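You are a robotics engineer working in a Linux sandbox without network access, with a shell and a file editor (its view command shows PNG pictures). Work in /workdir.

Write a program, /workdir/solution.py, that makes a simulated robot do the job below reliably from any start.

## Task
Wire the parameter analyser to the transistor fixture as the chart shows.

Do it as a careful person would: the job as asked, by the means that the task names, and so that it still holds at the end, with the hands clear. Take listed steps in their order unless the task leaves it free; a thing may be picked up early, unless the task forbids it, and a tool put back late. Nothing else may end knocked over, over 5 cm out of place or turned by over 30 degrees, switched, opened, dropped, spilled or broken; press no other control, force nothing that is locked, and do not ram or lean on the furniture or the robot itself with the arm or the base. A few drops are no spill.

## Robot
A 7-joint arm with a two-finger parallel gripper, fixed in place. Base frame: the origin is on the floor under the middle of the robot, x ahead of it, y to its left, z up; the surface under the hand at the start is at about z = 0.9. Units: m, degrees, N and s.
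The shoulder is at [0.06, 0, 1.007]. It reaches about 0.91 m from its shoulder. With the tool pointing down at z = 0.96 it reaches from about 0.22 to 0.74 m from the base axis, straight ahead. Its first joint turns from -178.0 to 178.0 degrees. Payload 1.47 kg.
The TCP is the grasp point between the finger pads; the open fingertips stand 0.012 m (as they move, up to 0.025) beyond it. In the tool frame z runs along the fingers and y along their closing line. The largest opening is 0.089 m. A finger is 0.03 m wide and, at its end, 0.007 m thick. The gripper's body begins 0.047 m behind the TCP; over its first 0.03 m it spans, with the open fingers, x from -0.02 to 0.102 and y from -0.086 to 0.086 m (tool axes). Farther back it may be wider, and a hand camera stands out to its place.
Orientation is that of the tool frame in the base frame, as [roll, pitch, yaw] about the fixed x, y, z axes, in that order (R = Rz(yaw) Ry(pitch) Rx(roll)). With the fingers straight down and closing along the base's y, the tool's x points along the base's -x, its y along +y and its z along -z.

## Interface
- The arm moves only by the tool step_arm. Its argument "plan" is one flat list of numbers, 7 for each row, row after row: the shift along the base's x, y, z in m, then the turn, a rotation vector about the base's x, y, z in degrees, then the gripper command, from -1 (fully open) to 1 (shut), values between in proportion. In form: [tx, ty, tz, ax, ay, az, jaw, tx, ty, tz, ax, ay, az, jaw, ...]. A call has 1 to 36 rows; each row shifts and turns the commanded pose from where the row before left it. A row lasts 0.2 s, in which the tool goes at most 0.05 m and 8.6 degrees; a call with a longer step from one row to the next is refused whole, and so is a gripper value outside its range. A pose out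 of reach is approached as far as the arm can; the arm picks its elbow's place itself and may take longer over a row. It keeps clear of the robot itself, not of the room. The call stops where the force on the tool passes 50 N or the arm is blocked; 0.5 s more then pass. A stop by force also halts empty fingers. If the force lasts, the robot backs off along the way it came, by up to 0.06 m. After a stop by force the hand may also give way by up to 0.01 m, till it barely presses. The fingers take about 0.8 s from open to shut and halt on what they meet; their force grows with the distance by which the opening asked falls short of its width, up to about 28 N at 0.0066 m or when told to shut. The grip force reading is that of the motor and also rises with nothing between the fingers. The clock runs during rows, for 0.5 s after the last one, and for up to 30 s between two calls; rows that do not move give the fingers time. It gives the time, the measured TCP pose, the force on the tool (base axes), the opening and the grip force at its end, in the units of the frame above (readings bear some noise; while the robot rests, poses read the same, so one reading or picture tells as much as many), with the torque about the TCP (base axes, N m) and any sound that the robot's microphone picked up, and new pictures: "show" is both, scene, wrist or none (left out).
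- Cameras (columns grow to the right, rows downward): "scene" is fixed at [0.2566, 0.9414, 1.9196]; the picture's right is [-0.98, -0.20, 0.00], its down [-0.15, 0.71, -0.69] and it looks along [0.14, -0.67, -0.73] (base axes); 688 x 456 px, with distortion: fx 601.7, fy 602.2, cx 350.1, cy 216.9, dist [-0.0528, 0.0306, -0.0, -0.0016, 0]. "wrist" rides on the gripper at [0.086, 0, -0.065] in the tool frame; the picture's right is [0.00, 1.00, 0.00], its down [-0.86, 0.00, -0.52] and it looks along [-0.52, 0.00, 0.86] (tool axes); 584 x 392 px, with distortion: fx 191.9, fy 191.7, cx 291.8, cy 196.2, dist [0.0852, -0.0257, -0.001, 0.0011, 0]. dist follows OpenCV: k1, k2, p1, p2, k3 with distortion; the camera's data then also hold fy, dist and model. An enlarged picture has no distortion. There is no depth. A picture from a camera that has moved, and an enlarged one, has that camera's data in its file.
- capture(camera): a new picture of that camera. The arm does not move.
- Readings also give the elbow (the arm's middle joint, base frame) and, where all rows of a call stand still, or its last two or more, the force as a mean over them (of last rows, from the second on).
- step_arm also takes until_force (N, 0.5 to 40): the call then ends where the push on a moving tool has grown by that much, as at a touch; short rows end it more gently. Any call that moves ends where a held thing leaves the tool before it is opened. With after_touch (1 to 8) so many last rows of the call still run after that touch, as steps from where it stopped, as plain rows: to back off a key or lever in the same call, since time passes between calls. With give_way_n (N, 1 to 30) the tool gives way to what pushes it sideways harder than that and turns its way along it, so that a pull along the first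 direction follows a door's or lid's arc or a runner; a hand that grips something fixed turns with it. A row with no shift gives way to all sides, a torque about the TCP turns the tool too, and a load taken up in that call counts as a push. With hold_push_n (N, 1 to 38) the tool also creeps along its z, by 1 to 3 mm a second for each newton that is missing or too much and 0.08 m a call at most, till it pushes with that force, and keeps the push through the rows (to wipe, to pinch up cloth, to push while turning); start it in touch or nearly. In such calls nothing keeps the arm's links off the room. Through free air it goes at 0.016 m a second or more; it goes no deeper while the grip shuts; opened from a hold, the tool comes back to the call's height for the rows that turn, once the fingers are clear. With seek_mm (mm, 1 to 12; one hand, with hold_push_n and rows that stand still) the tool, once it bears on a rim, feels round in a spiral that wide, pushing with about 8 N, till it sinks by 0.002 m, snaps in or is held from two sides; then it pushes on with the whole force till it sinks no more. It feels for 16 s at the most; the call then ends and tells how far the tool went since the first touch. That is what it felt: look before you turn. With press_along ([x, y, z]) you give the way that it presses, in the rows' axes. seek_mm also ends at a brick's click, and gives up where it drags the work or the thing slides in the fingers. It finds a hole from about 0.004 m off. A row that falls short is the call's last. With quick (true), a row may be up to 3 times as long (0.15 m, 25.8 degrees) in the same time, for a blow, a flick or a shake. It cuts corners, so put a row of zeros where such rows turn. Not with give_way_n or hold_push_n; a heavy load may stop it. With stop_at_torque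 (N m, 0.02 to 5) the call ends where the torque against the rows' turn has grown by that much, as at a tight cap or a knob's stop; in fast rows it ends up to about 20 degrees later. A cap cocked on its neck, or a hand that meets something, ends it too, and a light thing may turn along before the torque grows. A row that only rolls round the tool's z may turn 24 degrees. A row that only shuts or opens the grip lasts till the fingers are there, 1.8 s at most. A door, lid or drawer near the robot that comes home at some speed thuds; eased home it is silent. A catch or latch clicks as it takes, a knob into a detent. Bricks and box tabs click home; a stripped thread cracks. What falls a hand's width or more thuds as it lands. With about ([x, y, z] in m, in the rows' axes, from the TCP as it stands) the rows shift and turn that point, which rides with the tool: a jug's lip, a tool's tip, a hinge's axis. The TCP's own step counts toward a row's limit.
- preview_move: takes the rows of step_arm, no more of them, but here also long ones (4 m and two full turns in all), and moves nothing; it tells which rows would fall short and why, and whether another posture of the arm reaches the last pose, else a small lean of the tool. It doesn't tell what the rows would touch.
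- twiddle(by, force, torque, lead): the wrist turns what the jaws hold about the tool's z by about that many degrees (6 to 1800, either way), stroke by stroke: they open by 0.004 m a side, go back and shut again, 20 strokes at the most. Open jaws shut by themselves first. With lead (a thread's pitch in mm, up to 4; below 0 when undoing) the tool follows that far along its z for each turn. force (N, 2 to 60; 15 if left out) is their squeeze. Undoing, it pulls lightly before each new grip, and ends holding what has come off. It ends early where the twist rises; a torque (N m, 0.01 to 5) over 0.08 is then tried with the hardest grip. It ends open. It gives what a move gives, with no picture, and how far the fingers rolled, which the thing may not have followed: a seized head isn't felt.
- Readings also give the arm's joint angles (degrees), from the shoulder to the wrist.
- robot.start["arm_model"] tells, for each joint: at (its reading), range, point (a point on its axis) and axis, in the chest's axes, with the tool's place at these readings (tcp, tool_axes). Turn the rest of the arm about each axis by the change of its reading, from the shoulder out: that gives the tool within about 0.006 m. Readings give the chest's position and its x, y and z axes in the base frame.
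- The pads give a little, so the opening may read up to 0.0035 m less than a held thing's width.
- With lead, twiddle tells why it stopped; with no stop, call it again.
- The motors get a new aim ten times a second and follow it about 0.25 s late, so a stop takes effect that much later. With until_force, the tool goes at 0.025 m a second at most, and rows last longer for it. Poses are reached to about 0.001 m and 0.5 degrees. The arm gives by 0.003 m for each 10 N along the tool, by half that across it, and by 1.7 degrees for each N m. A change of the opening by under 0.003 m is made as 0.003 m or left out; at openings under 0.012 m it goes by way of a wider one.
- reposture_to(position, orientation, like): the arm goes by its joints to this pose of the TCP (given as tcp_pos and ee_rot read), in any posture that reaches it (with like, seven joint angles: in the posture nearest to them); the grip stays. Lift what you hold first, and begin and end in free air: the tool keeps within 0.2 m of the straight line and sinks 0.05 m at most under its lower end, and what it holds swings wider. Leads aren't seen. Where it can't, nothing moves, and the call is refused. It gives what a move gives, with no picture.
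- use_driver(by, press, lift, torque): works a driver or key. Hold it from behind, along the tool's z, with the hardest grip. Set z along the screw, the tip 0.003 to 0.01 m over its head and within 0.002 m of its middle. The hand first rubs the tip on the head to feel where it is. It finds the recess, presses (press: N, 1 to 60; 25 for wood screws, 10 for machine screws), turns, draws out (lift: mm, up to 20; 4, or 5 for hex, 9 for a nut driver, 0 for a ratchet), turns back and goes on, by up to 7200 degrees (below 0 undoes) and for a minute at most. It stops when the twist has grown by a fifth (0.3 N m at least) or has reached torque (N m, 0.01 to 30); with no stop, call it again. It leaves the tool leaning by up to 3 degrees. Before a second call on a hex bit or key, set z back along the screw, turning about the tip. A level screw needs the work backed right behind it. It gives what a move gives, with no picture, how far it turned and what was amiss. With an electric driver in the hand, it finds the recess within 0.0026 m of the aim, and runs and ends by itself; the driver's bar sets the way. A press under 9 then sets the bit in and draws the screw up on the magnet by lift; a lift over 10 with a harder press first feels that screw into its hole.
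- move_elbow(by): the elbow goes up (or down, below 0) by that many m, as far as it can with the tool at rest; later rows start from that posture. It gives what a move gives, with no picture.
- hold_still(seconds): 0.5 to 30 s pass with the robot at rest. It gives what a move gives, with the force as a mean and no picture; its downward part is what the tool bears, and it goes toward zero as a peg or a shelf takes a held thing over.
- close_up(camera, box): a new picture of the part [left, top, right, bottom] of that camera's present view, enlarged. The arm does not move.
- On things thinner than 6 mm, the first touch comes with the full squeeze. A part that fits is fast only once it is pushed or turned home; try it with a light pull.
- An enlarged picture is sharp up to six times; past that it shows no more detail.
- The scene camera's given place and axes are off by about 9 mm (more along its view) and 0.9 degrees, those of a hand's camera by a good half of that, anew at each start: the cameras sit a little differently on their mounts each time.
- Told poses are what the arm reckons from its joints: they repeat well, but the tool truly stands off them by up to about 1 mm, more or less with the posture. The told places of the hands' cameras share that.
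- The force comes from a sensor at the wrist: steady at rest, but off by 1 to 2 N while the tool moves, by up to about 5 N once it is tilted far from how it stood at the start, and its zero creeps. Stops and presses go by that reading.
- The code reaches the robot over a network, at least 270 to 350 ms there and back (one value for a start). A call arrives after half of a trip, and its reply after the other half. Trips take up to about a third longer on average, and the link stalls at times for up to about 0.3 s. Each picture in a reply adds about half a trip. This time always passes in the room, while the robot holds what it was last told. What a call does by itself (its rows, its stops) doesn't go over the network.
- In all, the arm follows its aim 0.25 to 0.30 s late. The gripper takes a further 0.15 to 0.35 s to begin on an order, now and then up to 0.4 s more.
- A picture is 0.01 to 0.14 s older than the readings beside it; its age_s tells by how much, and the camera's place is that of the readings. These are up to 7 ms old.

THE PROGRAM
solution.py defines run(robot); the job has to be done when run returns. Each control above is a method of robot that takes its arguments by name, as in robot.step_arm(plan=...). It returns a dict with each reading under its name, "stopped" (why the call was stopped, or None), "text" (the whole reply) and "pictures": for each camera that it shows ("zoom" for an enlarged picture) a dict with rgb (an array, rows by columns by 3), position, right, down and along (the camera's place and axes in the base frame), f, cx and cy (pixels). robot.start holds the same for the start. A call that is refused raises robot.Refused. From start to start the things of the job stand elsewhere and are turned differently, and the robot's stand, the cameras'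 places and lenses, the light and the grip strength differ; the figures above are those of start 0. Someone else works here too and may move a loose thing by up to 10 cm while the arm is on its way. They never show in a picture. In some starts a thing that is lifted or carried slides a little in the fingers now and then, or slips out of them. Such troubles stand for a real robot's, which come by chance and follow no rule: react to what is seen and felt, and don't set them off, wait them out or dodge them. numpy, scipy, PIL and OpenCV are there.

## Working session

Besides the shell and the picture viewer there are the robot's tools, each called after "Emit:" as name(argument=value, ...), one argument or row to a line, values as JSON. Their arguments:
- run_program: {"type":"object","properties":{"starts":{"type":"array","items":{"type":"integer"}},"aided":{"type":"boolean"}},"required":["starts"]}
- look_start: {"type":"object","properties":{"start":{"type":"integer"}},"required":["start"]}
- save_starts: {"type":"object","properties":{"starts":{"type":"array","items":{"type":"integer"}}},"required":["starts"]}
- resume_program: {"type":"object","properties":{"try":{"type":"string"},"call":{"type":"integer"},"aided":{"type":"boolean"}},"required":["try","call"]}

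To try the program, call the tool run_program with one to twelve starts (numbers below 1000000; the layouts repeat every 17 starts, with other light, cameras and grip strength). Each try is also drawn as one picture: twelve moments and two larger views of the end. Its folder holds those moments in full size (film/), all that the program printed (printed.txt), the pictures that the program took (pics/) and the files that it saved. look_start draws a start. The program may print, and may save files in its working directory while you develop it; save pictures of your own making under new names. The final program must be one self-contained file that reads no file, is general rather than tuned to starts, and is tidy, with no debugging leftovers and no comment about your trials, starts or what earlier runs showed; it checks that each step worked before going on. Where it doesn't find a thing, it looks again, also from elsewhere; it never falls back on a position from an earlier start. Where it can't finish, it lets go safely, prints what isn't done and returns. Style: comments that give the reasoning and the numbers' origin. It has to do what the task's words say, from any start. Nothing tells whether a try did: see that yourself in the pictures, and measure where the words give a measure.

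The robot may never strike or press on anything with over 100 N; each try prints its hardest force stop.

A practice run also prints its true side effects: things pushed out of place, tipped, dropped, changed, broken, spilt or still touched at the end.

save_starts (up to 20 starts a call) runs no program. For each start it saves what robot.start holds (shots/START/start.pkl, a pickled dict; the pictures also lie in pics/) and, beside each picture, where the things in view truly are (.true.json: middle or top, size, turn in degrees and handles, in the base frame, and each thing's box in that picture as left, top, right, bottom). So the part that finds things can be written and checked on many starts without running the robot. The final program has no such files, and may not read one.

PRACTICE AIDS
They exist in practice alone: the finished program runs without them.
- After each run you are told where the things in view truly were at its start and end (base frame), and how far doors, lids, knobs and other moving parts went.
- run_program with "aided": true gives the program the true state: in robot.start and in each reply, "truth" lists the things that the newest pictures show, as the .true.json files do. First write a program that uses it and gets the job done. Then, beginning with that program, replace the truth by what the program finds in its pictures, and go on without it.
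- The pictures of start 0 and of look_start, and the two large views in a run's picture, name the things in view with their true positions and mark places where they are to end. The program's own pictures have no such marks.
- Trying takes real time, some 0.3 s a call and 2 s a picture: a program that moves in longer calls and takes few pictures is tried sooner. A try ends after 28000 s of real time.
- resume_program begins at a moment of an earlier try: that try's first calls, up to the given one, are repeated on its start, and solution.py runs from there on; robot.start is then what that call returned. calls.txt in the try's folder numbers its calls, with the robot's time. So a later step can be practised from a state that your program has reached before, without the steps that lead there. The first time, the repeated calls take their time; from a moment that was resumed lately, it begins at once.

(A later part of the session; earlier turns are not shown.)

```bash
cd /workdir && cat src/d_bench.py src/e_plugs.py
```

```text
# ---------------------------------------------------------------- the bench

NOMINAL_TABLE = 0.9
# The hand camera sees the whole bench from here: distance from the base axis, height over the table.
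OVERVIEW_REACH, OVERVIEW_HEIGHT = 0.42, 0.46
# The elbow-up posture with a straight wrist, apart from the first joint.
EASY_POSTURE = [-30, 0, 100, 0, 80, 0]
# A plug in its socket, with the first bend of its cord.
STANDING_HEIGHT = 0.05


class Bench:
    """What is known of the work place."""

    def __init__(self, arm):
        self.arm = arm
        self.chain = Chain(arm.robot.start)
        self.table = NOMINAL_TABLE
        self.azimuth = 0.0
        self.boxes = []

    @property
    def ahead(self):
        return heading(self.azimuth)

    @property
    def left(self):
        return heading(self.azimuth + 90)

    def high_pose(self, azimuth, aside=0.0):
        place = self.ahead * OVERVIEW_REACH + self.left * aside + UP * (self.table + OVERVIEW_HEIGHT)
        return camera_pose(place, azimuth, 0)

    def go_over(self):
        """Take the hand to where it overlooks the bench."""
        pose = self.high_pose(self.azimuth)
        if not self.arm.reposture(*pose, [self.azimuth, *EASY_POSTURE]):
            self.arm.move(pose)

    def face(self, point, azimuth, tilt, distance):
        """Aim the hand camera at a point."""
        self.arm.move(camera_pose(point - distance * lean(azimuth, tilt)[:, 2], azimuth, tilt))

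    def hidden(self, view, points):
        """Which of these points the view can't see for the fingers or the boxes."""
        solids = [view.tcp + block_points(block, 1.0) @ view.tool_axes.T
                  for block in hand_blocks(self.arm.width)[:11]]
        if points[0, 0, 2] < self.table + 0.03:
            solids += [np.vstack([box.corners(), box.corners() - UP * box.height]) for box in self.boxes]
            solids += [box.socket(index) + block_points((-0.009, 0.009, -0.009, 0.009, 0, STANDING_HEIGHT), 1.0)
                       for box in self.boxes for index in box.plugged]
        # Outlines are drawn in an ideal camera, where edges stay straight.
        size, focal = 1400, 350.0

        def ideal(places):
            local = (places - view.place) @ view.axes
            return local[..., :2] / np.maximum(local[..., 2:], 0.005) * focal + size / 2

        cover = np.zeros((size, size), np.uint8)
        for solid in solids:
            cv2.fillConvexPoly(cover, cv2.convexHull(np.int32(np.rint(ideal(solid)))), 1)
        pixels = np.float32(ideal(points))
        return cv2.remap(cv2.dilate(cover, np.ones((3, 3))), pixels[..., 0], pixels[..., 1], cv2.INTER_NEAREST) > 0

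    def survey(self):
        """Find the boxes, then fit them and the camera's mount to views from several sides."""
        arm = self.arm
        # Shut fingers hide the least.
        arm.grip(0.012)
        for self.azimuth in (0, 45, -45, 90, -90, 20, -20):
            self.go_over()
            view = arm.look()
            self.boxes = boxes_in(view, self.table)
            if self.boxes:
                break
        else:
            raise Trouble("the analyser and the fixture were not found")
        self.azimuth = azimuth_of(sum(heading(box.azimuth) for box in self.boxes))
        sightings = sightings_in(view, self.boxes, 0.005)
        analyser, fixture = self.boxes
        portraits = []
        # Turning the hand about two different axes tells the camera's offset from the boxes' places.
        for box, swing, tilt in ((analyser, 0, 0), (analyser, 70, 20), (analyser, 150, -55),
                                 (fixture, 0, 0), (fixture, -70, 20), (fixture, -150, -55)):
            self.face(box.point(-0.02 if tilt else -0.04, 0.0), self.azimuth + swing, tilt, 0.26)
            view = arm.look_at(box.corners() if tilt == 0 else box.socket([-0.7, SOCKETS - 0.3]))
            sightings += sightings_in(view, self.boxes, 0.010)
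            arm.mount = adjust(sightings, self.boxes, arm.mount, True)
            if tilt == 0:
                portraits.append(view.picture)
            elif tilt < 0:
                self.go_over()
        for box, picture in zip(self.boxes, portraits):
            box.portrait = View(picture, arm.mount).sample(box.top_grid(box.pose, 0.0, PORTRAIT_CELL))[0]
        # The sockets' discs stand half a millimetre proud of the tops.
        self.table = min(box.centre[2] - box.height for box in self.boxes) - 0.0005
        log('mount', arm.mount.tolist()); log('boxes', [x.pose.tolist() for x in self.boxes], 'table', self.table, 'az', self.azimuth)

    def follow_boxes(self, view):
        """Boxes are loose. Measure anew any that this view shows out of place; True if there was one."""
        moved = False
        for box in self.boxes:
            pose, score = box.match(view, 0.002, 0.006, [-1, 0, 1])
            if score > 0.4 and np.linalg.norm(pose[:2] - box.pose[:2]) < 0.0015 and abs(pose[3] - box.pose[3]) < 0.7:
                continue
            far_pose, far_score = box.match(view, 0.003, 0.12, np.arange(-36, 37, 3))
            self.measure(box, far_pose if far_score > score + 0.05 else pose)
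            moved = True
        return moved

    def measure(self, box, guess):
        """Measure a box from close above, where it stands within 1 cm and 3 degrees of the guess."""
        known, box.pose = box.pose, guess
        self.face(box.point(-0.04, 0.0), self.azimuth, 0, 0.28)
        view = self.arm.look_at(box.corners())
        box.pose, score = box.match(view, 0.001, 0.01, np.arange(-3, 3.1, 0.5))
        if score < 0.45:
            box.pose = known
            raise Trouble(f"the {box.name} was not found again")
        adjust(sightings_in(view, self.boxes, 0.005), self.boxes, self.arm.mount, False)
        log('measured', box.name, box.pose, score)


# ---------------------------------------------------------------- finding plugs

# A plug along its pin, from its middle: the relief's end, the body's two ends, the pin's tip.
RELIEF_END, BODY_REAR, BODY_FRONT, PIN_TIP = -0.026, -0.0155, 0.0135, 0.028
PLUG_WIDTH, CORD_WIDTH = 0.013, 0.0036
# Hues (degrees) of the insulation, with the grey table as white, and how far each may stray.
HUES = {"red": (2, 13), "orange": (25, 13), "yellow": (52, 16), "green": (137, 35), "blue": (212, 25)}
COLOURS = (*HUES, "black", "white")


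class Plug:
    """A plug that lies flat: its middle, the azimuth of its pin, and how well it matched."""

    def __init__(self, colour, centre, azimuth, score):
        self.colour, self.centre, self.azimuth, self.score = colour, centre, azimuth, score

    def point(self, along):
        return self.centre + along * heading(self.azimuth)

    def top(self):
        """Points of its upper side, for keeping the fingers off it."""
        across = heading(self.azimuth + 90) * PLUG_WIDTH / 2
        body = [self.point(along) + side * across for along in np.linspace(BODY_REAR, BODY_FRONT, 7) for side in (-1, 0, 1)]
        ends = [self.point(along) for along in (RELIEF_END, -0.021, 0.02, PIN_TIP)]
        return np.vstack([np.array(body) + UP * PLUG_WIDTH / 2, np.array(ends) + UP * 0.003])


def hue_and_chroma(tone):
    """These two stay as they are under a white highlight."""
    x = tone[..., 0] - (tone[..., 1] + tone[..., 2]) / 2
    y = (tone[..., 1] - tone[..., 2]) * np.sqrt(3) / 2
    return np.degrees(np.arctan2(y, x)), np.hypot(x, y)


def ramp(values, zero_at, one_at):
    return np.clip((values - zero_at) / (one_at - zero_at), 0, 1)


class Patch:
    """A level patch as seen from above, pieced from views; tone is the colour over the table's."""

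    def __init__(self, views, grid, hidden):
        self.grid = grid
        self.cell = float(np.linalg.norm(grid[0, 1] - grid[0, 0]))
        self.azimuth = azimuth_of(grid[0, 0] - grid[1, 0])
        self.tone = np.ones(grid.shape, np.float32)
        self.seen = np.zeros(grid.shape[:2], bool)
        for view in views:
            colours, seen = view.sample(grid)
            seen &= ~hidden(view, grid)
            if seen.sum() > 100:
                # Each picture has its own exposure. The table is most of its lighter half.
                light = colours[seen & (colours.sum(-1) >= np.median(colours[seen].sum(-1)))]
                self.tone[seen] = colours[seen] / np.percentile(light, 30, axis=0)
                self.seen |= seen
        # The table's own shading and glare: a median over 5 cm, more than any plug covers.
        coarse = cv2.resize(self.tone, None, fx=self.cell / 0.004, fy=self.cell / 0.004, interpolation=cv2.INTER_AREA)
        coarse = cv2.medianBlur(np.uint8(np.clip(coarse * 150, 0, 255)), 13)
        self.ground = cv2.resize(np.float32(coarse) / 150, grid.shape[1::-1], interpolation=cv2.INTER_LINEAR)

    def on_bench(self, margin):
        """The cells that keep this far from the floor, which is warmer in colour than the table,
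        and from large dark things. Patches under 6 cm across are leads."""
        light = self.ground.mean(-1)
        other = (self.ground[..., 0] - self.ground[..., 2] > 0.07 * light) | (light < 0.6)
        other = ndimage.minimum_filter(other, 2 * int(0.03 / self.cell) + 1)
        return ~ndimage.maximum_filter(other, 2 * int((0.03 + margin) / self.cell) + 1)

    def at(self, values, points):
        """The values of a map over this patch at these points."""
        cells = [(self.grid[0, 0] - points) @ heading(self.azimuth + way) / self.cell for way in (0, 90)]
        return ndimage.map_coordinates(np.float32(values), np.reshape(cells, (2, -1)), order=1,
                                       mode="nearest").reshape(np.shape(points)[:-1])

    def paint(self, colour):
        """How much each cell has this colour: 1 on a lead, 0 on the table."""
        tone = cv2.GaussianBlur(self.tone, (0, 0), max(0.0005 / self.cell, 0.5))
        hue, chroma = hue_and_chroma(tone)
        saturation = chroma / tone.max(-1).clip(0.45)
        grey = ramp(saturation, 0.3, 0.18)
        if colour in HUES:
            middle, spread = HUES[colour]
            amount = ramp(np.abs(wrap(hue - middle)), spread, 0.6 * spread) * ramp(saturation, 0.15, 0.38)
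        elif colour == "black":
            # Black gives 0.3 of the table's light and a shadow 0.6; from afar, blur lightens a cord.
            dark = 0.55 if self.cell > 0.001 else 0.38
            amount = grey * ramp(tone.mean(-1) / self.ground.mean(-1).clip(0.6), dark + 0.23, dark)
        else:
            # White is only a seventh lighter than the table and a little warmer; the shadow
            # round it counts against the surroundings and so helps.
            step = tone - self.ground
            amount = grey * np.clip((step.mean(-1) + step[..., 0] - step[..., 2] - 0.04) / 0.18, -0.1, 1)
        return np.float32(amount * self.seen)

    def anything(self):
        """How much each cell is covered by a lead of whatever colour."""
        return np.max([self.paint(colour) for colour in COLOURS], axis=0)

    def foreign(self, colour):
        """The points that are covered by leads of other colours."""
        own = ndimage.maximum_filter(self.paint(colour) > 0.2, 2 * int(0.001 / self.cell) + 1)
        return self.grid[(self.anything() > 0.7) & ~own]

    def shows_pin(self, plug):
        """Whether a thin line stands out ahead of a plug; shadows and glare have none."""
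        profile = self.at(self.tone.mean(-1), level_grid(plug.point(0.021), plug.azimuth, 0.005, 0.007, 0.0005)).mean(0)
        return np.abs(2 * profile[8:-8] - profile[5:-11] - profile[11:-5]).max() > 0.1


def plug_filter(cell, angle, blur):
    """Weights that sum to about 1 on a plug's paint; angle is the pin's, from the patch's top."""
    reach = int(0.044 / cell)
    down, right = cell * np.mgrid[-reach:reach + 1, -reach:reach + 1]
    c, s = np.cos(np.radians(angle)), np.sin(np.radians(angle))
    along, aside = -down * c - right * s, np.abs(down * s - right * c)
    half = PLUG_WIDTH / 2

    def zone(rear, front, inner, outer):
        inside = np.minimum(np.minimum(along - rear, front - along), np.minimum(aside - inner, outer - aside))
        weights = np.clip(inside / cell + 0.5, 0, 1)
        return weights / weights.sum()

    body = zone(BODY_REAR, BODY_FRONT, -1, half) * 0.75
    # The relief and the cord share the body's colour and the pin doesn't: that tells the ends apart.
    cord = zone(RELIEF_END - 0.012, BODY_REAR, -1, 0.0025) * 0.25
    flanks = zone(BODY_REAR, BODY_FRONT, half + blur, half + blur + 0.004) * 0.7
    nose = zone(BODY_FRONT + blur, BODY_FRONT + blur + 0.008, -1, half) * 0.25
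    shoulders = zone(BODY_REAR - blur - 0.008, BODY_REAR - blur, 0.0045, half + 0.003) * 0.2
    return np.float32(body + cord - flanks - nose - shoulders)


def find_plugs(patch, colour, blur, least=0.42):
    """The plugs of this colour in a patch, best first. blur is the doubt about their outline."""
    paint = patch.paint(colour)
    best, angles = np.full(paint.shape, -1.0), np.zeros(paint.shape)
    for angle in range(0, 360, 10):
        score = cv2.filter2D(paint, -1, plug_filter(patch.cell, angle, blur), borderType=cv2.BORDER_CONSTANT)
        angles[score > best] = angle
        best = np.maximum(best, score)
    # A real plug lies on the light table, unlike a key of the keyboard.
    best *= ramp(patch.ground.mean(-1), 0.5, 0.65)
    # It also has a cord, unlike a stripe of floor tape. Gaps where other cords cross are bridged.
    pieces, _ = ndimage.label(ndimage.maximum_filter(paint > 0.3, 2 * int(0.003 / patch.cell) + 1), np.ones((3, 3)))
    tops = np.argwhere((best == ndimage.maximum_filter(best, int(0.025 / patch.cell))) & (best > least))
    plugs = []
    margin, slack = int(0.044 / patch.cell), int(np.ceil(0.003 / patch.cell))
    padded = np.pad(paint, margin + slack)
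    for row, column in tops:
        window = padded[row:row + 2 * (margin + slack) + 1, column:column + 2 * (margin + slack) + 1]
        fits = [(peak(cv2.matchTemplate(window, plug_filter(patch.cell, angle, blur), cv2.TM_CCORR)), angle)
                for angle in angles[row, column] + np.arange(-9, 9.1, 1.5)]
        (down, right, _), angle = max(fits, key=lambda fit: fit[0][2])
        centre = grid_point(patch.grid, row + down - slack, column + right - slack)
        extent = np.linalg.norm(patch.grid[pieces == pieces[row, column]] - centre, axis=1).max()
        score = best[row, column] * (1.0 if extent > 0.05 else 0.8)
        plugs.append(Plug(colour, centre, wrap(patch.azimuth + angle), float(score)))
    return sorted(plugs, key=lambda plug: -plug.score)


def find_cord(patch, colour):
    """Points on the middle line of this colour's cord where it runs fairly straight, and its azimuths."""
    paint = patch.paint(colour)
    half_width = cv2.distanceTransform(np.uint8(paint > 0.45), cv2.DIST_L2, 5) * patch.cell
    smooth = cv2.GaussianBlur(paint, (0, 0), 0.001 / patch.cell)
    # Squared, the gradients on a cord's two flanks agree; their mean gives its direction.
    square = (cv2.Sobel(smooth, -1, 1, 0) + 1j * cv2.Sobel(smooth, -1, 0, 1)) ** 2
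    mean = ndimage.gaussian_filter(square, 0.006 / patch.cell)
    straight = np.abs(mean) > 0.8 * ndimage.gaussian_filter(np.abs(square), 0.006 / patch.cell)
    widest = ndimage.maximum_filter(half_width, 2 * int(0.003 / patch.cell) + 1)
    middle = straight & (half_width > 0.001) & (half_width > widest - 0.5 * patch.cell) & (widest < 0.0032)
    # Short pieces are glints or grain.
    pieces, count = ndimage.label(ndimage.maximum_filter(middle, 2 * int(0.003 / patch.cell) + 1), np.ones((3, 3)))
    spans = [0.0] + [np.hypot(a.stop - a.start, b.stop - b.start) * patch.cell for a, b in ndimage.find_objects(pieces)]
    middle &= np.array(spans)[pieces] > 0.03
    return patch.grid[middle], patch.azimuth - np.degrees(np.angle(mean[middle])) / 2
```

```bash
cd /workdir && cat src/c_boxes.py; cat e_main.py e_res.py mk.sh
```

```text
# ---------------------------------------------------------------- the two boxes

# Sizes of the apparatus, measured from pictures: seven sockets in a row on each box's top.
SOCKETS = 7
PITCH = 0.038
SOCKET_RADIUS = 0.0083
BOX_HALF_WIDTH, BOX_FRONT, BOX_BACK = 0.148, 0.049, 0.098
ANALYSER_HEIGHT, FIXTURE_HEIGHT = 0.070, 0.055
PORTRAIT_CELL = 0.0005


class Box:
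    """pose: the middle socket's x, y, z, the azimuth of the box's back, and the row's slope."""

    def __init__(self, name, height, pose):
        self.name, self.height, self.pose = name, height, np.array(pose, float)
        self.portrait = None
        self.plugged = {}

    @property
    def centre(self):
        return self.pose[:3]

    @property
    def azimuth(self):
        return self.pose[3]

    def point(self, back, left, pose=None):
        """A point of the top, given from the middle socket."""
        pose = self.pose if pose is None else pose
        back, left = np.asarray(back)[..., None], np.asarray(left)[..., None]
        return pose[:3] + back * heading(pose[3]) + left * (heading(pose[3] + 90) + pose[4] * UP)

    def socket(self, index, pose=None):
        """Sockets count from the left as the robot sees them."""
        return self.point(0.0, (SOCKETS // 2 - np.asarray(index)) * PITCH, pose)

    def local(self, points):
        """Back, left and height over the top."""
        axes = np.column_stack([heading(self.azimuth), heading(self.azimuth + 90), UP])
        return (points - self.centre) @ axes

    def outside(self, points):
        """Level distance from the box's outline, below 0 within it."""
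        local = self.local(points)
        along = np.maximum(local[..., 0] - BOX_BACK, -BOX_FRONT - local[..., 0])
        across = np.abs(local[..., 1]) - BOX_HALF_WIDTH
        return np.where((along > 0) & (across > 0), np.hypot(along, across), np.maximum(along, across))

    def corners(self):
        return self.point(np.array([-BOX_FRONT, -BOX_FRONT, BOX_BACK, BOX_BACK]),
                          np.array([1, -1, -1, 1]) * BOX_HALF_WIDTH)

    def grey(self, colours):
        """The lettering is black on the analyser and white on the fixture; coloured leads fade from this."""
        return colours.max(-1) if self.name == "analyser" else colours.min(-1)

    def top_grid(self, pose, margin, cell):
        """The top without its rounded edge, in whole cells of all the sizes in use, plus a margin."""
        return level_grid(self.point(0.024, 0.0, pose), pose[3], 0.072 + margin, 0.144 + margin, cell)

    def match(self, view, cell, reach, turns):
        """The pose, within reach and these turns, at which a view best shows the portrait's lettering."""
        def lettering(colours):
            grey = self.grey(colours)
            return cv2.GaussianBlur(grey, (0, 0), 0.7) - cv2.GaussianBlur(grey, (0, 0), 0.008 / cell)

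        size = self.top_grid(self.pose, 0.0, cell).shape[1::-1]
        template = lettering(cv2.resize(self.portrait, size, interpolation=cv2.INTER_AREA))
        # Only the lettering's own places count, so that plugs and cords on the top do little harm.
        mask = ndimage.maximum_filter(np.abs(template) > 0.4 * np.abs(template).max(), int(0.006 / cell) + 1)
        fits = []
        for angle in turns:
            grid = self.top_grid(self.pose + [0, 0, 0, angle, 0], reach, cell)
            row, column, score = peak(correlate(lettering(view.sample(grid)[0]), template, mask))
            fits.append((*grid_point(grid, row + size[1] // 2, column + size[0] // 2), self.azimuth + angle, score))
        fits = np.array(fits)
        best, _, score = peak(fits[:, 4:])
        x, y, z, azimuth = (np.interp(best, np.arange(len(fits)), fits[:, k]) for k in range(4))
        return np.r_[[x, y, z] - 0.024 * heading(azimuth), azimuth, self.pose[4]], score


def socket_scores(colours, cell):
    """How much each cell of a level patch looks like the middle of a socket's dark disc."""
    reach = int(round(1.5 * SOCKET_RADIUS / cell))
    radius = cell * np.hypot(*np.mgrid[-reach:reach + 1, -reach:reach + 1])
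    template = np.clip((radius - SOCKET_RADIUS) / max(cell, 0.0005), -1, 1)
    # The middle is left out: the hole's bright rim lies there.
    mask = (radius > 0.5 * SOCKET_RADIUS) & (radius < 1.5 * SOCKET_RADIUS)
    return np.pad(correlate(colours.max(-1), template, mask), reach)


def spot_socket(view, guess, reach):
    """The socket within reach of the guess, on the level of the guess, and how well it matches."""
    half = reach + 1.5 * SOCKET_RADIUS
    grid = level_grid(guess, 0, half, half, 0.0004)
    colours, seen = view.sample(grid)
    if not seen.all():
        return guess, 0.0
    row, column, score = peak(socket_scores(colours, 0.0004))
    return grid_point(grid, row, column), score


def find_socket_rows(view, level):
    """Rows of seven evenly spaced discs: (end to end sockets, mean colour of the top) each."""
    cell = 0.0012
    grid = level_grid(np.r_[view.place[:2], level], 0, 0.55, 0.55, cell)
    colours, seen = view.sample(grid)
    score = socket_scores(colours, cell) * seen
    spots = np.argwhere((score == ndimage.maximum_filter(score, 11)) & (score > 0.55))
    lenient = ndimage.maximum_filter(score, 3)
    found = []
    for first in spots:
        span = np.linalg.norm(spots - first, axis=1) * cell / (PITCH * (SOCKETS - 1))
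        for last in spots[np.abs(span - 1) < 0.12]:
            cells = np.rint(np.linspace(first, last, SOCKETS)).astype(int)
            scores = np.sort(lenient[tuple(cells.T)])
            # Glare or a cord may spoil one socket of the row.
            if scores[1] > 0.5:
                found.append((scores.mean(), cells))
    rows = []
    for _, cells in sorted(found, key=lambda item: -item[0]):
        points = grid[tuple(cells.T)]
        if all(np.linalg.norm(points[3] - other[3]) > 5 * PITCH for other, _ in rows):
            between = (cells[1:] + cells[:-1]) // 2
            rows.append((points, np.median(colours[tuple(between.T)], axis=0)))
    return rows[:2]


def boxes_in(view, table):
    """The analyser and the fixture as one picture from above places them, or None."""
    rows = find_socket_rows(view, table + (ANALYSER_HEIGHT + FIXTURE_HEIGHT) / 2)
    if len(rows) < 2:
        return None
    # The fixture is the blue box, the analyser the pale one.
    rows.sort(key=lambda row: row[1][2] / row[1].sum())
    boxes = []
    for (points, _), name, height in zip(rows, ("analyser", "fixture"), (ANALYSER_HEIGHT, FIXTURE_HEIGHT)):
        along = points[-1] - points[0]
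        # The known length of the row gives its distance from the camera.
        centre = view.place + (points.mean(0) - view.place) * PITCH * (SOCKETS - 1) / np.linalg.norm(along)
        back = np.cross(UP, along)
        boxes.append(Box(name, height, [*centre, azimuth_of(back * np.sign(back @ centre)), 0.0]))
    return boxes


def sightings_in(view, boxes, reach):
    """(picture, box number, socket number, pixel) of the bare sockets that a view shows well."""
    found = []
    for number, box in enumerate(boxes):
        for index in range(SOCKETS):
            point, score = spot_socket(view, box.socket(index), reach)
            if score > 0.8:
                found.append((view.picture, number, index, view.project(point)))
    return found


def adjust(sightings, boxes, mount, free_mount):
    """Fit the boxes' poses, and the camera's mount if asked, to the sightings; gives the mount."""
    groups = {}
    for picture, number, index, pixel in sightings:
        groups.setdefault((id(picture), number), (picture, number, []))[2].append((index, *pixel))
    groups = [(picture, number, np.array(rows)) for picture, number, rows in groups.values()]
    start = np.r_[mount, boxes[0].pose, boxes[1].pose]
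    # Loose priors, so that whatever the sightings leave open stays as it was. The mount is told
    # to about 5 mm and half a degree.
    spread = np.r_[np.repeat([0.005, 0.01], 3) * (1 if free_mount else 1e-4), [0.1, 0.1, 0.01, 20, 0.02] * 2]

    def errors(change):
        values = start + change * spread
        parts = [change]
        for picture, number, rows in groups:
            view = View(picture, values[:6])
            points = boxes[number].socket(rows[:, 0], values[6 + 5 * number:11 + 5 * number])
            # In units of a milliradian, which is about what a sighting is good to.
            parts.append(((view.project(points) - rows[:, 1:]) / view.focal * 1000).ravel())
        return np.concatenate(parts)

    values = start + least_squares(errors, np.zeros(16), loss="soft_l1", f_scale=2.0).x * spread
    boxes[0].pose, boxes[1].pose = values[6:11], values[11:16]
    return values[:6]


import traceback
_run=run
_CAP=2000
class _Stop(BaseException): pass
_send=Arm.send
def _capped(self,rows,**o):
    if self.reply['t']>_CAP: raise _Stop()
    return _send(self,rows,**o)
Arm.send=_capped
def run(robot):
    try: _run(_Proxy(robot))
    except _Stop: print('CAP')
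    except Exception: log(traceback.format_exc()); print('EXC')
import re,ast
def restore(robot,name):
    t=open('/workdir/runs/'+name+'/log.txt').read()
    import pickle
    st=pickle.load(open('/workdir/shots/0/start.pkl','rb'))
    p=_Proxy(robot); p.start=dict(robot.start)
    for k in ('arm_model',): p.start.setdefault(k,st[k])
    if 'wrist' not in (p.start.get('pictures') or {}): p.start['pictures']=dict(wrist=robot.capture(camera='wrist')['pictures']['wrist'],scene=robot.capture(camera='scene')['pictures']['scene'])
    w=Worker(Arm(p)); w.arm.mount=np.array(ast.literal_eval(re.search(r'mount (\[.*\])',t).group(1)))
    m=re.search(r'boxes (\[\[.*\]\]) table (\S+) az (\S+)',t); b=ast.literal_eval(m.group(1)); w.table=float(m.group(2)); w.azimuth=float(m.group(3))
    w.boxes=[Box('analyser',.07,b[0]),Box('fixture',.055,b[1])]
    log('mount',w.arm.mount.tolist()); log('boxes',[x.pose.tolist() for x in w.boxes],'table',w.table,'az',w.azimuth)
    return w
#!/bin/sh
# usage: mk.sh [experiment.py]  (dev build) ; mk.sh final
cd /workdir
if [ "$1" = final ]; then cat src/[a-z]_*.py > solution.py; else cat src/[a-z]_*.py src/dev.py $1 > solution.py; fi
python3 -m py_compile solution.py && wc -l solution.py
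```

```bash
cd /workdir && cat t31.py t20.py t2.py dv.py lg.py sm.py | head -150; ls runs | tail -30
```

```text
from t20 import *
def maps(items,crop=(60,330,80,750),scale=1,cols=2):
    L=[]
    for run,s,n in items:
        ns=[k for k,_ in roughs(run,s) if k>=n]; w=mapat(run,s,ns[0])
        a=np.clip(w.map.tone*170,0,255).astype(np.uint8)[crop[0]:crop[1],crop[2]:crop[3]].copy()
        cv2.putText(a,f'{s}@{ns[0]}',(2,14),0,0.5,(255,0,255),1); L.append(a)
    show(L,cols,scale)
if __name__=='__main__':
    run=int(sys.argv[1]); maps([(run,*map(int,x.split('@'))) for x in sys.argv[2:]],scale=1.25)
from t2 import *
def bench(run,s):
    t=open(rd(run,s)+'/log.txt').read()
    bx=ast.literal_eval(re.search(r'boxes (\[\[.*\]\])',t).group(1))
    w=Handler.__new__(Handler); w.boxes=[Box('analyser',.07,bx[0]),Box('fixture',.055,bx[1])]
    w.table=float(re.search(r'table (\S+)',t).group(1)); w.azimuth=float(re.search(r' az (\S+)',t).group(1)); w.tried_places=[]
    class A: width=0.012
    w.arm=A(); w.arm.mount=getmount(run,s); return w
def mapat(run,s,n,w=None):
    "map from the overlook whose last picture is call n"
    w=w or bench(run,s); b=bycall(run,s); ks=[k for k in b if k<=n][-3:]
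    vs=[View(loadpic(b[k]),w.arm.mount) for k in ks]; level=UP*(w.table+PLUG_WIDTH/2)
    w.map=Patch(vs,level_grid(w.ahead*0.5+level,w.azimuth,0.32,0.62,0.0015),w.hidden); return w
def roughs(run,s):
    n=0; out=[]
    for l in open(rd(run,s)+'/log.txt'):
        w=l.split()
        if w and w[0]=='.': n=int(w[1])
        if w and w[0]=='=====': col=w[1]
        if w and w[0]=='rough': out.append((n,col))
    return out
if __name__=='__main__':
    L=[]
    for s in (34,35,36,37,38,39,40,41,42,44,47,48):
        w=mapat(33,s,roughs(33,s)[0][0]); g=w.map.ground
        warm=(g[...,0]-g[...,2])/g.mean(-1).clip(0.3)
        a=np.clip(w.map.tone*170,0,255); off=(warm>0.07)|(g.mean(-1)<0.6); a[off]=a[off]*0.5+[100,0,0]
        L.append(a)
    show(L,3,0.7)
from dv import *
def after(run,s,key):
    fs=[f for f in allpics(run,s) if not os.path.basename(f).startswith('000')]; k=0; out=[]
    for l in open(rd(run,s)+'/log.txt'):
        if l.startswith('   .') and (' capture ' in l or ' close_up ' in l or l.rstrip().endswith('[pic]')): k+=1
        if l.startswith(key): out.append(fs[k-1])
    return out
if __name__=='__main__':
    fs=after(27,0,'in front')+after(27,11,'in front')+after(28,0,'in front')[:1]+after(28,11,'in front')[:1]+after(28,10,'in front')[:1]+after(28,14,'in front')[-1:]
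    print(fs); show([np.array(Image.open(f).convert('RGB')) for f in fs],2,1.3)

def bycall(run,s):
    "call number -> picture file"
    fs=[f for f in allpics(run,s) if not os.path.basename(f).startswith('000')]; k=0; out={}
    for l in open(rd(run,s)+'/log.txt'):
        if l.startswith('   .') and (' capture ' in l or ' close_up ' in l or l.rstrip().endswith('[pic]')):
            if k<len(fs): out[int(l.split()[1])]=fs[k]
            k+=1
    return out
def between(run,s,a,b): return [f for n,f in bycall(run,s).items() if a<=n<=b]
def im(f,crop=None):
    a=np.array(Image.open(f).convert('RGB'))
    return a if crop is None else cv2.resize(a[crop[1]:crop[3],crop[0]:crop[2]],(584,392),interpolation=cv2.INTER_CUBIC)
import json, glob, os, sys, pickle, numpy as np, cv2
from PIL import Image
src=''.join(open(f).read() for f in sorted(glob.glob('/workdir/src/[a-z]_*.py')))
def log(*a): pass
exec(compile(src,'sol','exec'))
np.set_printoptions(precision=4, suppress=True, linewidth=200)
def rundir(run): return glob.glob(f'/workdir/runs/{int(run):03d}_*')[0]
def loadpic(f):
    d=json.load(open(f[:-4]+'.json')); d={k:(np.array(v) if isinstance(v,list) else v) for k,v in d.items()}
    d['rgb']=np.array(Image.open(f).convert('RGB')); return d
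def pics(run,pat='*'): return sorted(glob.glob(rundir(run)+f'/pics/{pat}.png'),key=lambda f:int(os.path.basename(f).split('_')[0]))
def pic(run,n): return loadpic([f for f in pics(run,f'{n:03d}_*') if 'scene' not in f or n>0][0])
def show(ims,cols=1,scale=1,name='a'):
    ims=[np.clip(i,0,255).astype(np.uint8) for i in ims]; ims=[np.dstack([i]*3) if i.ndim==2 else i for i in ims]
    if scale!=1: ims=[cv2.resize(i,None,fx=scale,fy=scale,interpolation=cv2.INTER_AREA if scale<1 else cv2.INTER_CUBIC) for i in ims]
    h=max(i.shape[0] for i in ims)+2; w=max(i.shape[1] for i in ims)+2; rows=-(-len(ims)//cols)
    M=np.zeros((rows*h,cols*w,3),np.uint8)
    for k,i in enumerate(ims): M[k//cols*h:k//cols*h+i.shape[0],k%cols*w:k%cols*w+i.shape[1]]=i
    Image.fromarray(M).save(f'/workdir/v/{name}.png'); print('saved',M.shape)
import re,ast
def survey012(s):
    d=glob.glob(f'/workdir/runs/012_start{s}')[0]; t=open(d+'/printed.txt').read()
    mount=np.array(ast.literal_eval(re.search(r'mount (\[.*\])',t).group(1))); b=ast.literal_eval(re.search(r'boxes (\[\[.*\]\])',t).group(1))
    boxes=[Box('analyser',.07,b[0]),Box('fixture',.055,b[1])]
    fs=sorted(glob.glob(d+'/pics/*.png'))
    return mount,boxes,[View(loadpic(f),mount) for f in fs[2:]]
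def truth(s):
    out={}
    for cam in ('scene','wrist'):
        for t in json.load(open(f'/workdir/shots/{s}/pics/000_{cam}.true.json'))['things']:
            if 'plug' in t['name']: out[(t['name'].split()[0],tuple(t['centre']))]=(t['name'].split()[0],np.array(t['centre']),t['yaw']+90)
    return list(out.values())
def rd(run,s): return f'/workdir/runs/{run:03d}_start{s}'
def allpics(run,s): return sorted(glob.glob(rd(run,s)+'/pics/*.png'),key=lambda f:(int(os.path.basename(f).split('_')[0]),f))
def index(run,s):
    "per-plug sections of log.txt: (title, lines, picture files)"
    fs=[f for f in allpics(run,s) if not os.path.basename(f).startswith('000')]
    calls=[l.split() for l in open(rd(run,s)+'/calls.txt')]; T={int(c[0]):float(c[1]) for c in calls if c and c[0].isdigit()}
    secs=[['survey',[],[]]]; k=0
    for l in open(rd(run,s)+'/log.txt'):
        if l.startswith('====='): secs.append([l.strip()[6:],[],[]])
        secs[-1][1].append(l.rstrip().replace('np.float64','').replace('array',''))
        if l.startswith('   .') and (' capture ' in l or ' close_up ' in l or l.rstrip().endswith('[pic]')) and k<len(fs): secs[-1][2].append(fs[k]); k+=1
    return secs
def getmount(run,s):
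    t=open(rd(run,s)+'/log.txt').read(); return np.array(ast.literal_eval(re.search(r'mount (\[.*\])',t).group(1)))
import sys,re
run,s=int(sys.argv[1]),sys.argv[2]
a=int(sys.argv[3]) if len(sys.argv)>3 else 0; b=int(sys.argv[4]) if len(sys.argv)>4 else 10**9
skip=sys.argv[5].split(',') if len(sys.argv)>5 else []
n=0; last=None; rep=[]
for l in open(f'/workdir/runs/{run:03d}_start{s}/log.txt'):
    l=l.rstrip().replace('np.float64','').replace('array','')
    if l.startswith('   .'):
        n=int(l.split()[1])
        if 'calls' in skip and a<=n<=b: print(l[:170])
        continue
    if a<=n<=b and l.split()[0] not in skip and l.split()[0] not in ('strain','mount'):
        print(n,re.sub(r'(\d\.\d{3})\d+',r'\1',re.sub(r' +',' ',l))[:260])
import sys,re,glob
run=int(sys.argv[1]); starts=sys.argv[2:] or sorted([d.split('start')[1] for d in glob.glob(f'/workdir/runs/{run:03d}_start*')],key=int)
SH={'the fingers did not get hold of the lead':'nohold','the lead slipped out':'SLIP','the arm was stopped':'STOPPED'}
for s in starts:
    n=0; out=[]; cur=None
    for l in open(f'/workdir/runs/{run:03d}_start{s}/log.txt'):
        w=l.split()
        if not w: continue
        if w[0]=='.': 
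            n=int(w[1])
            if 'pop' in l: out.append(f'POP@{n}')
            if 'thud' in l: out.append(f'THUD@{n}')
            continue
        if w[0]=='=====':
            key=(w[1][:3]+w[2][0].upper()+w[3]) if w[1]!='slide' else 'slide'
            out.append(f'| {key}@{n}' if key!=cur else f',{n}'); cur=key
        elif w[0]=='TROUBLE':
            t=' '.join(w[1:]); out.append(SH.get(t,t.replace('the plug did not go into the ','').replace('analyser: ','').replace('fixture: ','')[:30]))
        elif w[0]=='relocate': out.append('reloc')
        elif w[0]=='swept': out.append('W')
        elif w[0]=='caught': out.append('CAUGHT')
        elif w[0]=='cord': out.append('cord')
        elif w[0]=='push' and w[1]!='seated': out.append(w[1][0])
        elif w[0]=='measured': 
            v=re.findall(r'-?\d+\.\d*',l); out.append(f'M{w[1][0]}({float(v[0]):.3f},{float(v[1]):.3f},{float(v[3]):.0f})')
        elif w[0]=='stands' and out and out[-1]!='INSPECT': out.append('INSPECT'); cur=None
    t=' '.join(out).replace(' ,',',')
    t=re.sub(r'(\| \w+@\d+ )+(?=\||INSPECT)',lambda m:'|'+'.'*m.group(0).count('|')+' ',t)
    print(s,':',t[:int(1500)],'\n')
032_start27
032_start28
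032_start29
032_start30
032_start31
032_start32
033_start34
033_start35
033_start36
033_start37
033_start38
033_start39
033_start40
033_start41
033_start42
033_start44
033_start47
033_start48
034_start51
034_start52
034_start53
034_start54
034_start55
034_start56
034_start57
034_start58
034_start59
034_start61
034_start62
034_start65
```

```bash
cd /workdir && for s in 51 61 62 65; do echo == $s; grep -n -E "=====|in front|peel|caught|relocate|TROUBLE" runs/034_start$s/log.txt | head -40 | cut -c1-110 | awk 'NR<=26'; done
```

```text
== 51
42:===== slide [0.02   0.0424] 15
43:===== blue fixture 3
131:in front [1. 1.]
132:===== slide [-0.015 -0.015] 0
170:===== slide [0.015 0.015] 0
213:===== blue analyser 2
226:relocate to [0.4196 0.2134 0.9007] swing -16.50000000000199 failures 0
231:TROUBLE the fingers did not get hold of the lead
233:===== blue analyser 2
246:relocate to [0.4196 0.2134 0.9007] swing -16.50000000000199 failures 1
251:TROUBLE the fingers did not get hold of the lead
253:===== blue analyser 2
266:relocate to [0.4196 0.2134 0.9007] swing -16.50000000000199 failures 2
286:===== blue analyser 2
365:===== yellow analyser 4
378:relocate to [0.4845 0.3827 0.9007] swing 0.0 failures 0
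387:caught [ 1.  -2.  -0.1] [0.5615 0.3778 0.9369]
389:peel 0.33
391:caught [ 2.6 -2.3 -2.3] [0.5405 0.355  0.9711]
394:caught [ 1.9 -1.4 -1.5] [0.5392 0.3599 0.9624]
399:===== yellow analyser 4
412:relocate to [0.4845 0.3692 0.9007] swing 0.0 failures 0
421:caught [ 1.6 -1.2 -1. ] [0.5362 0.3573 0.9396]
423:peel 0.33
425:caught [ 2.4 -1.2 -3.7] [0.5367 0.3319 0.9762]
428:caught [ 2.4 -1.5 -2.7] [0.5336 0.3397 0.9668]
== 61
42:===== slide [0.0375 0.0796] 15
43:===== blue fixture 3
146:in front [0.8571 1.    ]
147:===== slide [-0.015 -0.015] 0
192:===== slide [0.015 0.015] 0
232:===== blue analyser 2
311:===== yellow analyser 4
324:relocate to [0.4442 0.3123 0.9007] swing 0.0 failures 0
333:caught [ 0.4 -1.6 -0.3] [0.5157 0.2591 0.9457]
335:peel 0.2
337:caught [ 2.4 -1.1 -7.6] [0.5003 0.1074 1.1102]
340:caught [ 1.3 -1.  -2.1] [0.4772 0.1988 1.0446]
345:===== yellow analyser 4
358:relocate to [ 0.5178 -0.395   0.9007] swing -0.5000000000008527 failures 0
371:===== yellow analyser 4
384:relocate to [0.4429 0.2928 0.9007] swing 0.0 failures 0
393:caught [ 1.2 -1.5  0. ] [0.4755 0.2187 0.9545]
396:caught [ 1.4 -1.8 -0.5] [0.4743 0.218  0.9544]
401:===== yellow analyser 4
414:relocate to [0.4414 0.2928 0.9007] swing 0.0 failures 1
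423:caught [ 1.7 -1.2 -0.4] [0.4739 0.2183 0.9537]
426:caught [ 2.1 -1.5 -0.4] [0.473  0.2184 0.9548]
431:===== yellow analyser 4
444:relocate to [0.4384 0.2897 0.9007] swing 0.0 failures 2
460:caught [ 0.9 -0.8 -0.6] [0.4861 0.1506 0.9453]
462:peel 0.33
== 62
42:===== slide [0.0221 0.0468] 15
43:===== blue fixture 3
138:in front [1. 1.]
139:===== slide [-0.015 -0.015] 0
183:===== slide [0.015 0.015] 0
223:===== blue analyser 2
266:===== yellow fixture 5
279:relocate to [ 0.5322 -0.3408  0.9006] swing -0.500000000005258 failures 0
292:===== yellow fixture 5
313:relocate to [0.455  0.2839 0.9006] swing 0.0 failures 0
321:TROUBLE the fingers did not get hold of the lead
324:===== yellow fixture 5
345:relocate to [0.4565 0.2794 0.9006] swing 0.0 failures 1
352:TROUBLE there is no room to pinch the yellow cord
354:===== yellow fixture 5
375:relocate to [0.4551 0.2719 0.9006] swing 0.0 failures 2
382:TROUBLE there is no room to pinch the yellow cord
384:===== yellow fixture 5
444:===== yellow analyser 4
457:relocate to [0.4543 0.2044 0.9006] swing 0.0 failures 3
465:TROUBLE the fingers did not get hold of the lead
468:===== yellow analyser 4
489:relocate to [0.4543 0.2044 0.9006] swing 0.0 failures 4
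496:TROUBLE there is no room to pinch the yellow cord
498:===== yellow analyser 4
519:relocate to [0.4529 0.2028 0.9006] swing 0.0 failures 5
== 65
42:===== slide [0.0323 0.0863] 15
43:===== blue fixture 3
167:in front [0. 1.]
168:===== slide [0.0533 0.1116] 15
221:in front [0.82 1.  ]
222:===== slide [-0.015 -0.015] 0
281:===== slide [0.015 0.015] 0
321:===== blue analyser 2
527:TROUBLE the plug did not go into the analyser: stuck
529:===== blue analyser 2
544:relocate to [0.4354 0.2677 0.9007] swing -35.0000000000056 failures 1
557:===== blue analyser 2
580:TROUBLE the fingers did not get hold of the lead
583:===== blue analyser 2
596:relocate to [0.4715 0.287  0.9007] swing -1.999999999999858 failures 1
609:===== blue analyser 2
622:relocate to [0.4339 0.2662 0.9007] swing -1.999999999999858 failures 0
642:===== blue analyser 2
655:relocate to [0.4745 0.2885 0.9007] swing 0.0 failures 2
675:===== blue analyser 2
688:relocate to [0.443  0.2721 0.9007] swing 0.0 failures 1
701:===== blue analyser 2
714:relocate to [0.4806 0.2914 0.9007] swing 0.0 failures 3
727:===== yellow analyser 4
740:relocate to [0.4765 0.3665 0.9007] swing 0.0 failures 0
749:caught [-0.3 -3.1 -2.3] [0.5735 0.3296 0.9431]
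```

```bash
cd /workdir && python3 t31.py 34 51@366 61@312 62@267 65@322 && python3 lg.py 34 51 365 470 rough,others | head -40
```

```text
saved (680, 1680, 3)
366 push seated 14.3:3(1) 14.4:7(3) 14.5:9(1) 14.5:12(3) 14.4:14(1) R 15.2:14(1) 15.2:16(1) 15.4:19(2) 16.9:19(1)
368 ===== yellow fixture 5
376 close [(([ 0.543, -0.265, 0.908]), (-84.7), 0.97)]
376 take [ 0.543 -0.265 0.900] az -55 tilt 50 roll 0 open 0.034 crowding 1.9
378 landed -0.1
380 width 0.013
380 tip [13.389 0. 50.761]
384 touch 4.0
400 push seated 3.7:1(2) 4.2:5(2) 7.2:4(1) 7.8:7(2) 8.1:8(1) 8.7:11(1) 9.0:12(1) 9.8:15(1) R 12.8:11(0)
402 ===== white analyser 6
410 close [(([0.542, 0.254, 0.908]), (74.3), 0.97)]
410 relocate to [0.484 0.271 0.900] swing 0.499 failures 0
410 take [0.542 0.254 0.900] az 54 tilt 50 roll 0 open 0.027 crowding 0.0
412 landed 0.1
414 width 0.013
419 ===== white analyser 6
427 close [(([ 0.576, -0.362, 0.908]), (-78.7), 0.87)]
427 relocate to [ 0.521 -0.374 0.900] swing 0.0 failures 0
427 take [ 0.576 -0.362 0.900] az -79 tilt 15 roll 10 open 0.022 crowding 0.0
429 landed 0.3
431 width 0.014
436 ===== white analyser 6
444 close [(([0.482, 0.278, 0.908]), (76.8), 0.96)]
444 take [0.482 0.278 0.900] az 77 tilt 50 roll 0 open 0.022 crowding 0.0
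446 landed 0.2
448 width 0.013
448 tip [13.174 -0. 49.911]
452 touch -1.1
466 push seated 5.8:1(1) 7.1:3(1) 8.0:5(1) 8.8:7(2) 9.7:9(1) 11.3:10(1) 13.9:9(0)
468 ===== white fixture 4
```

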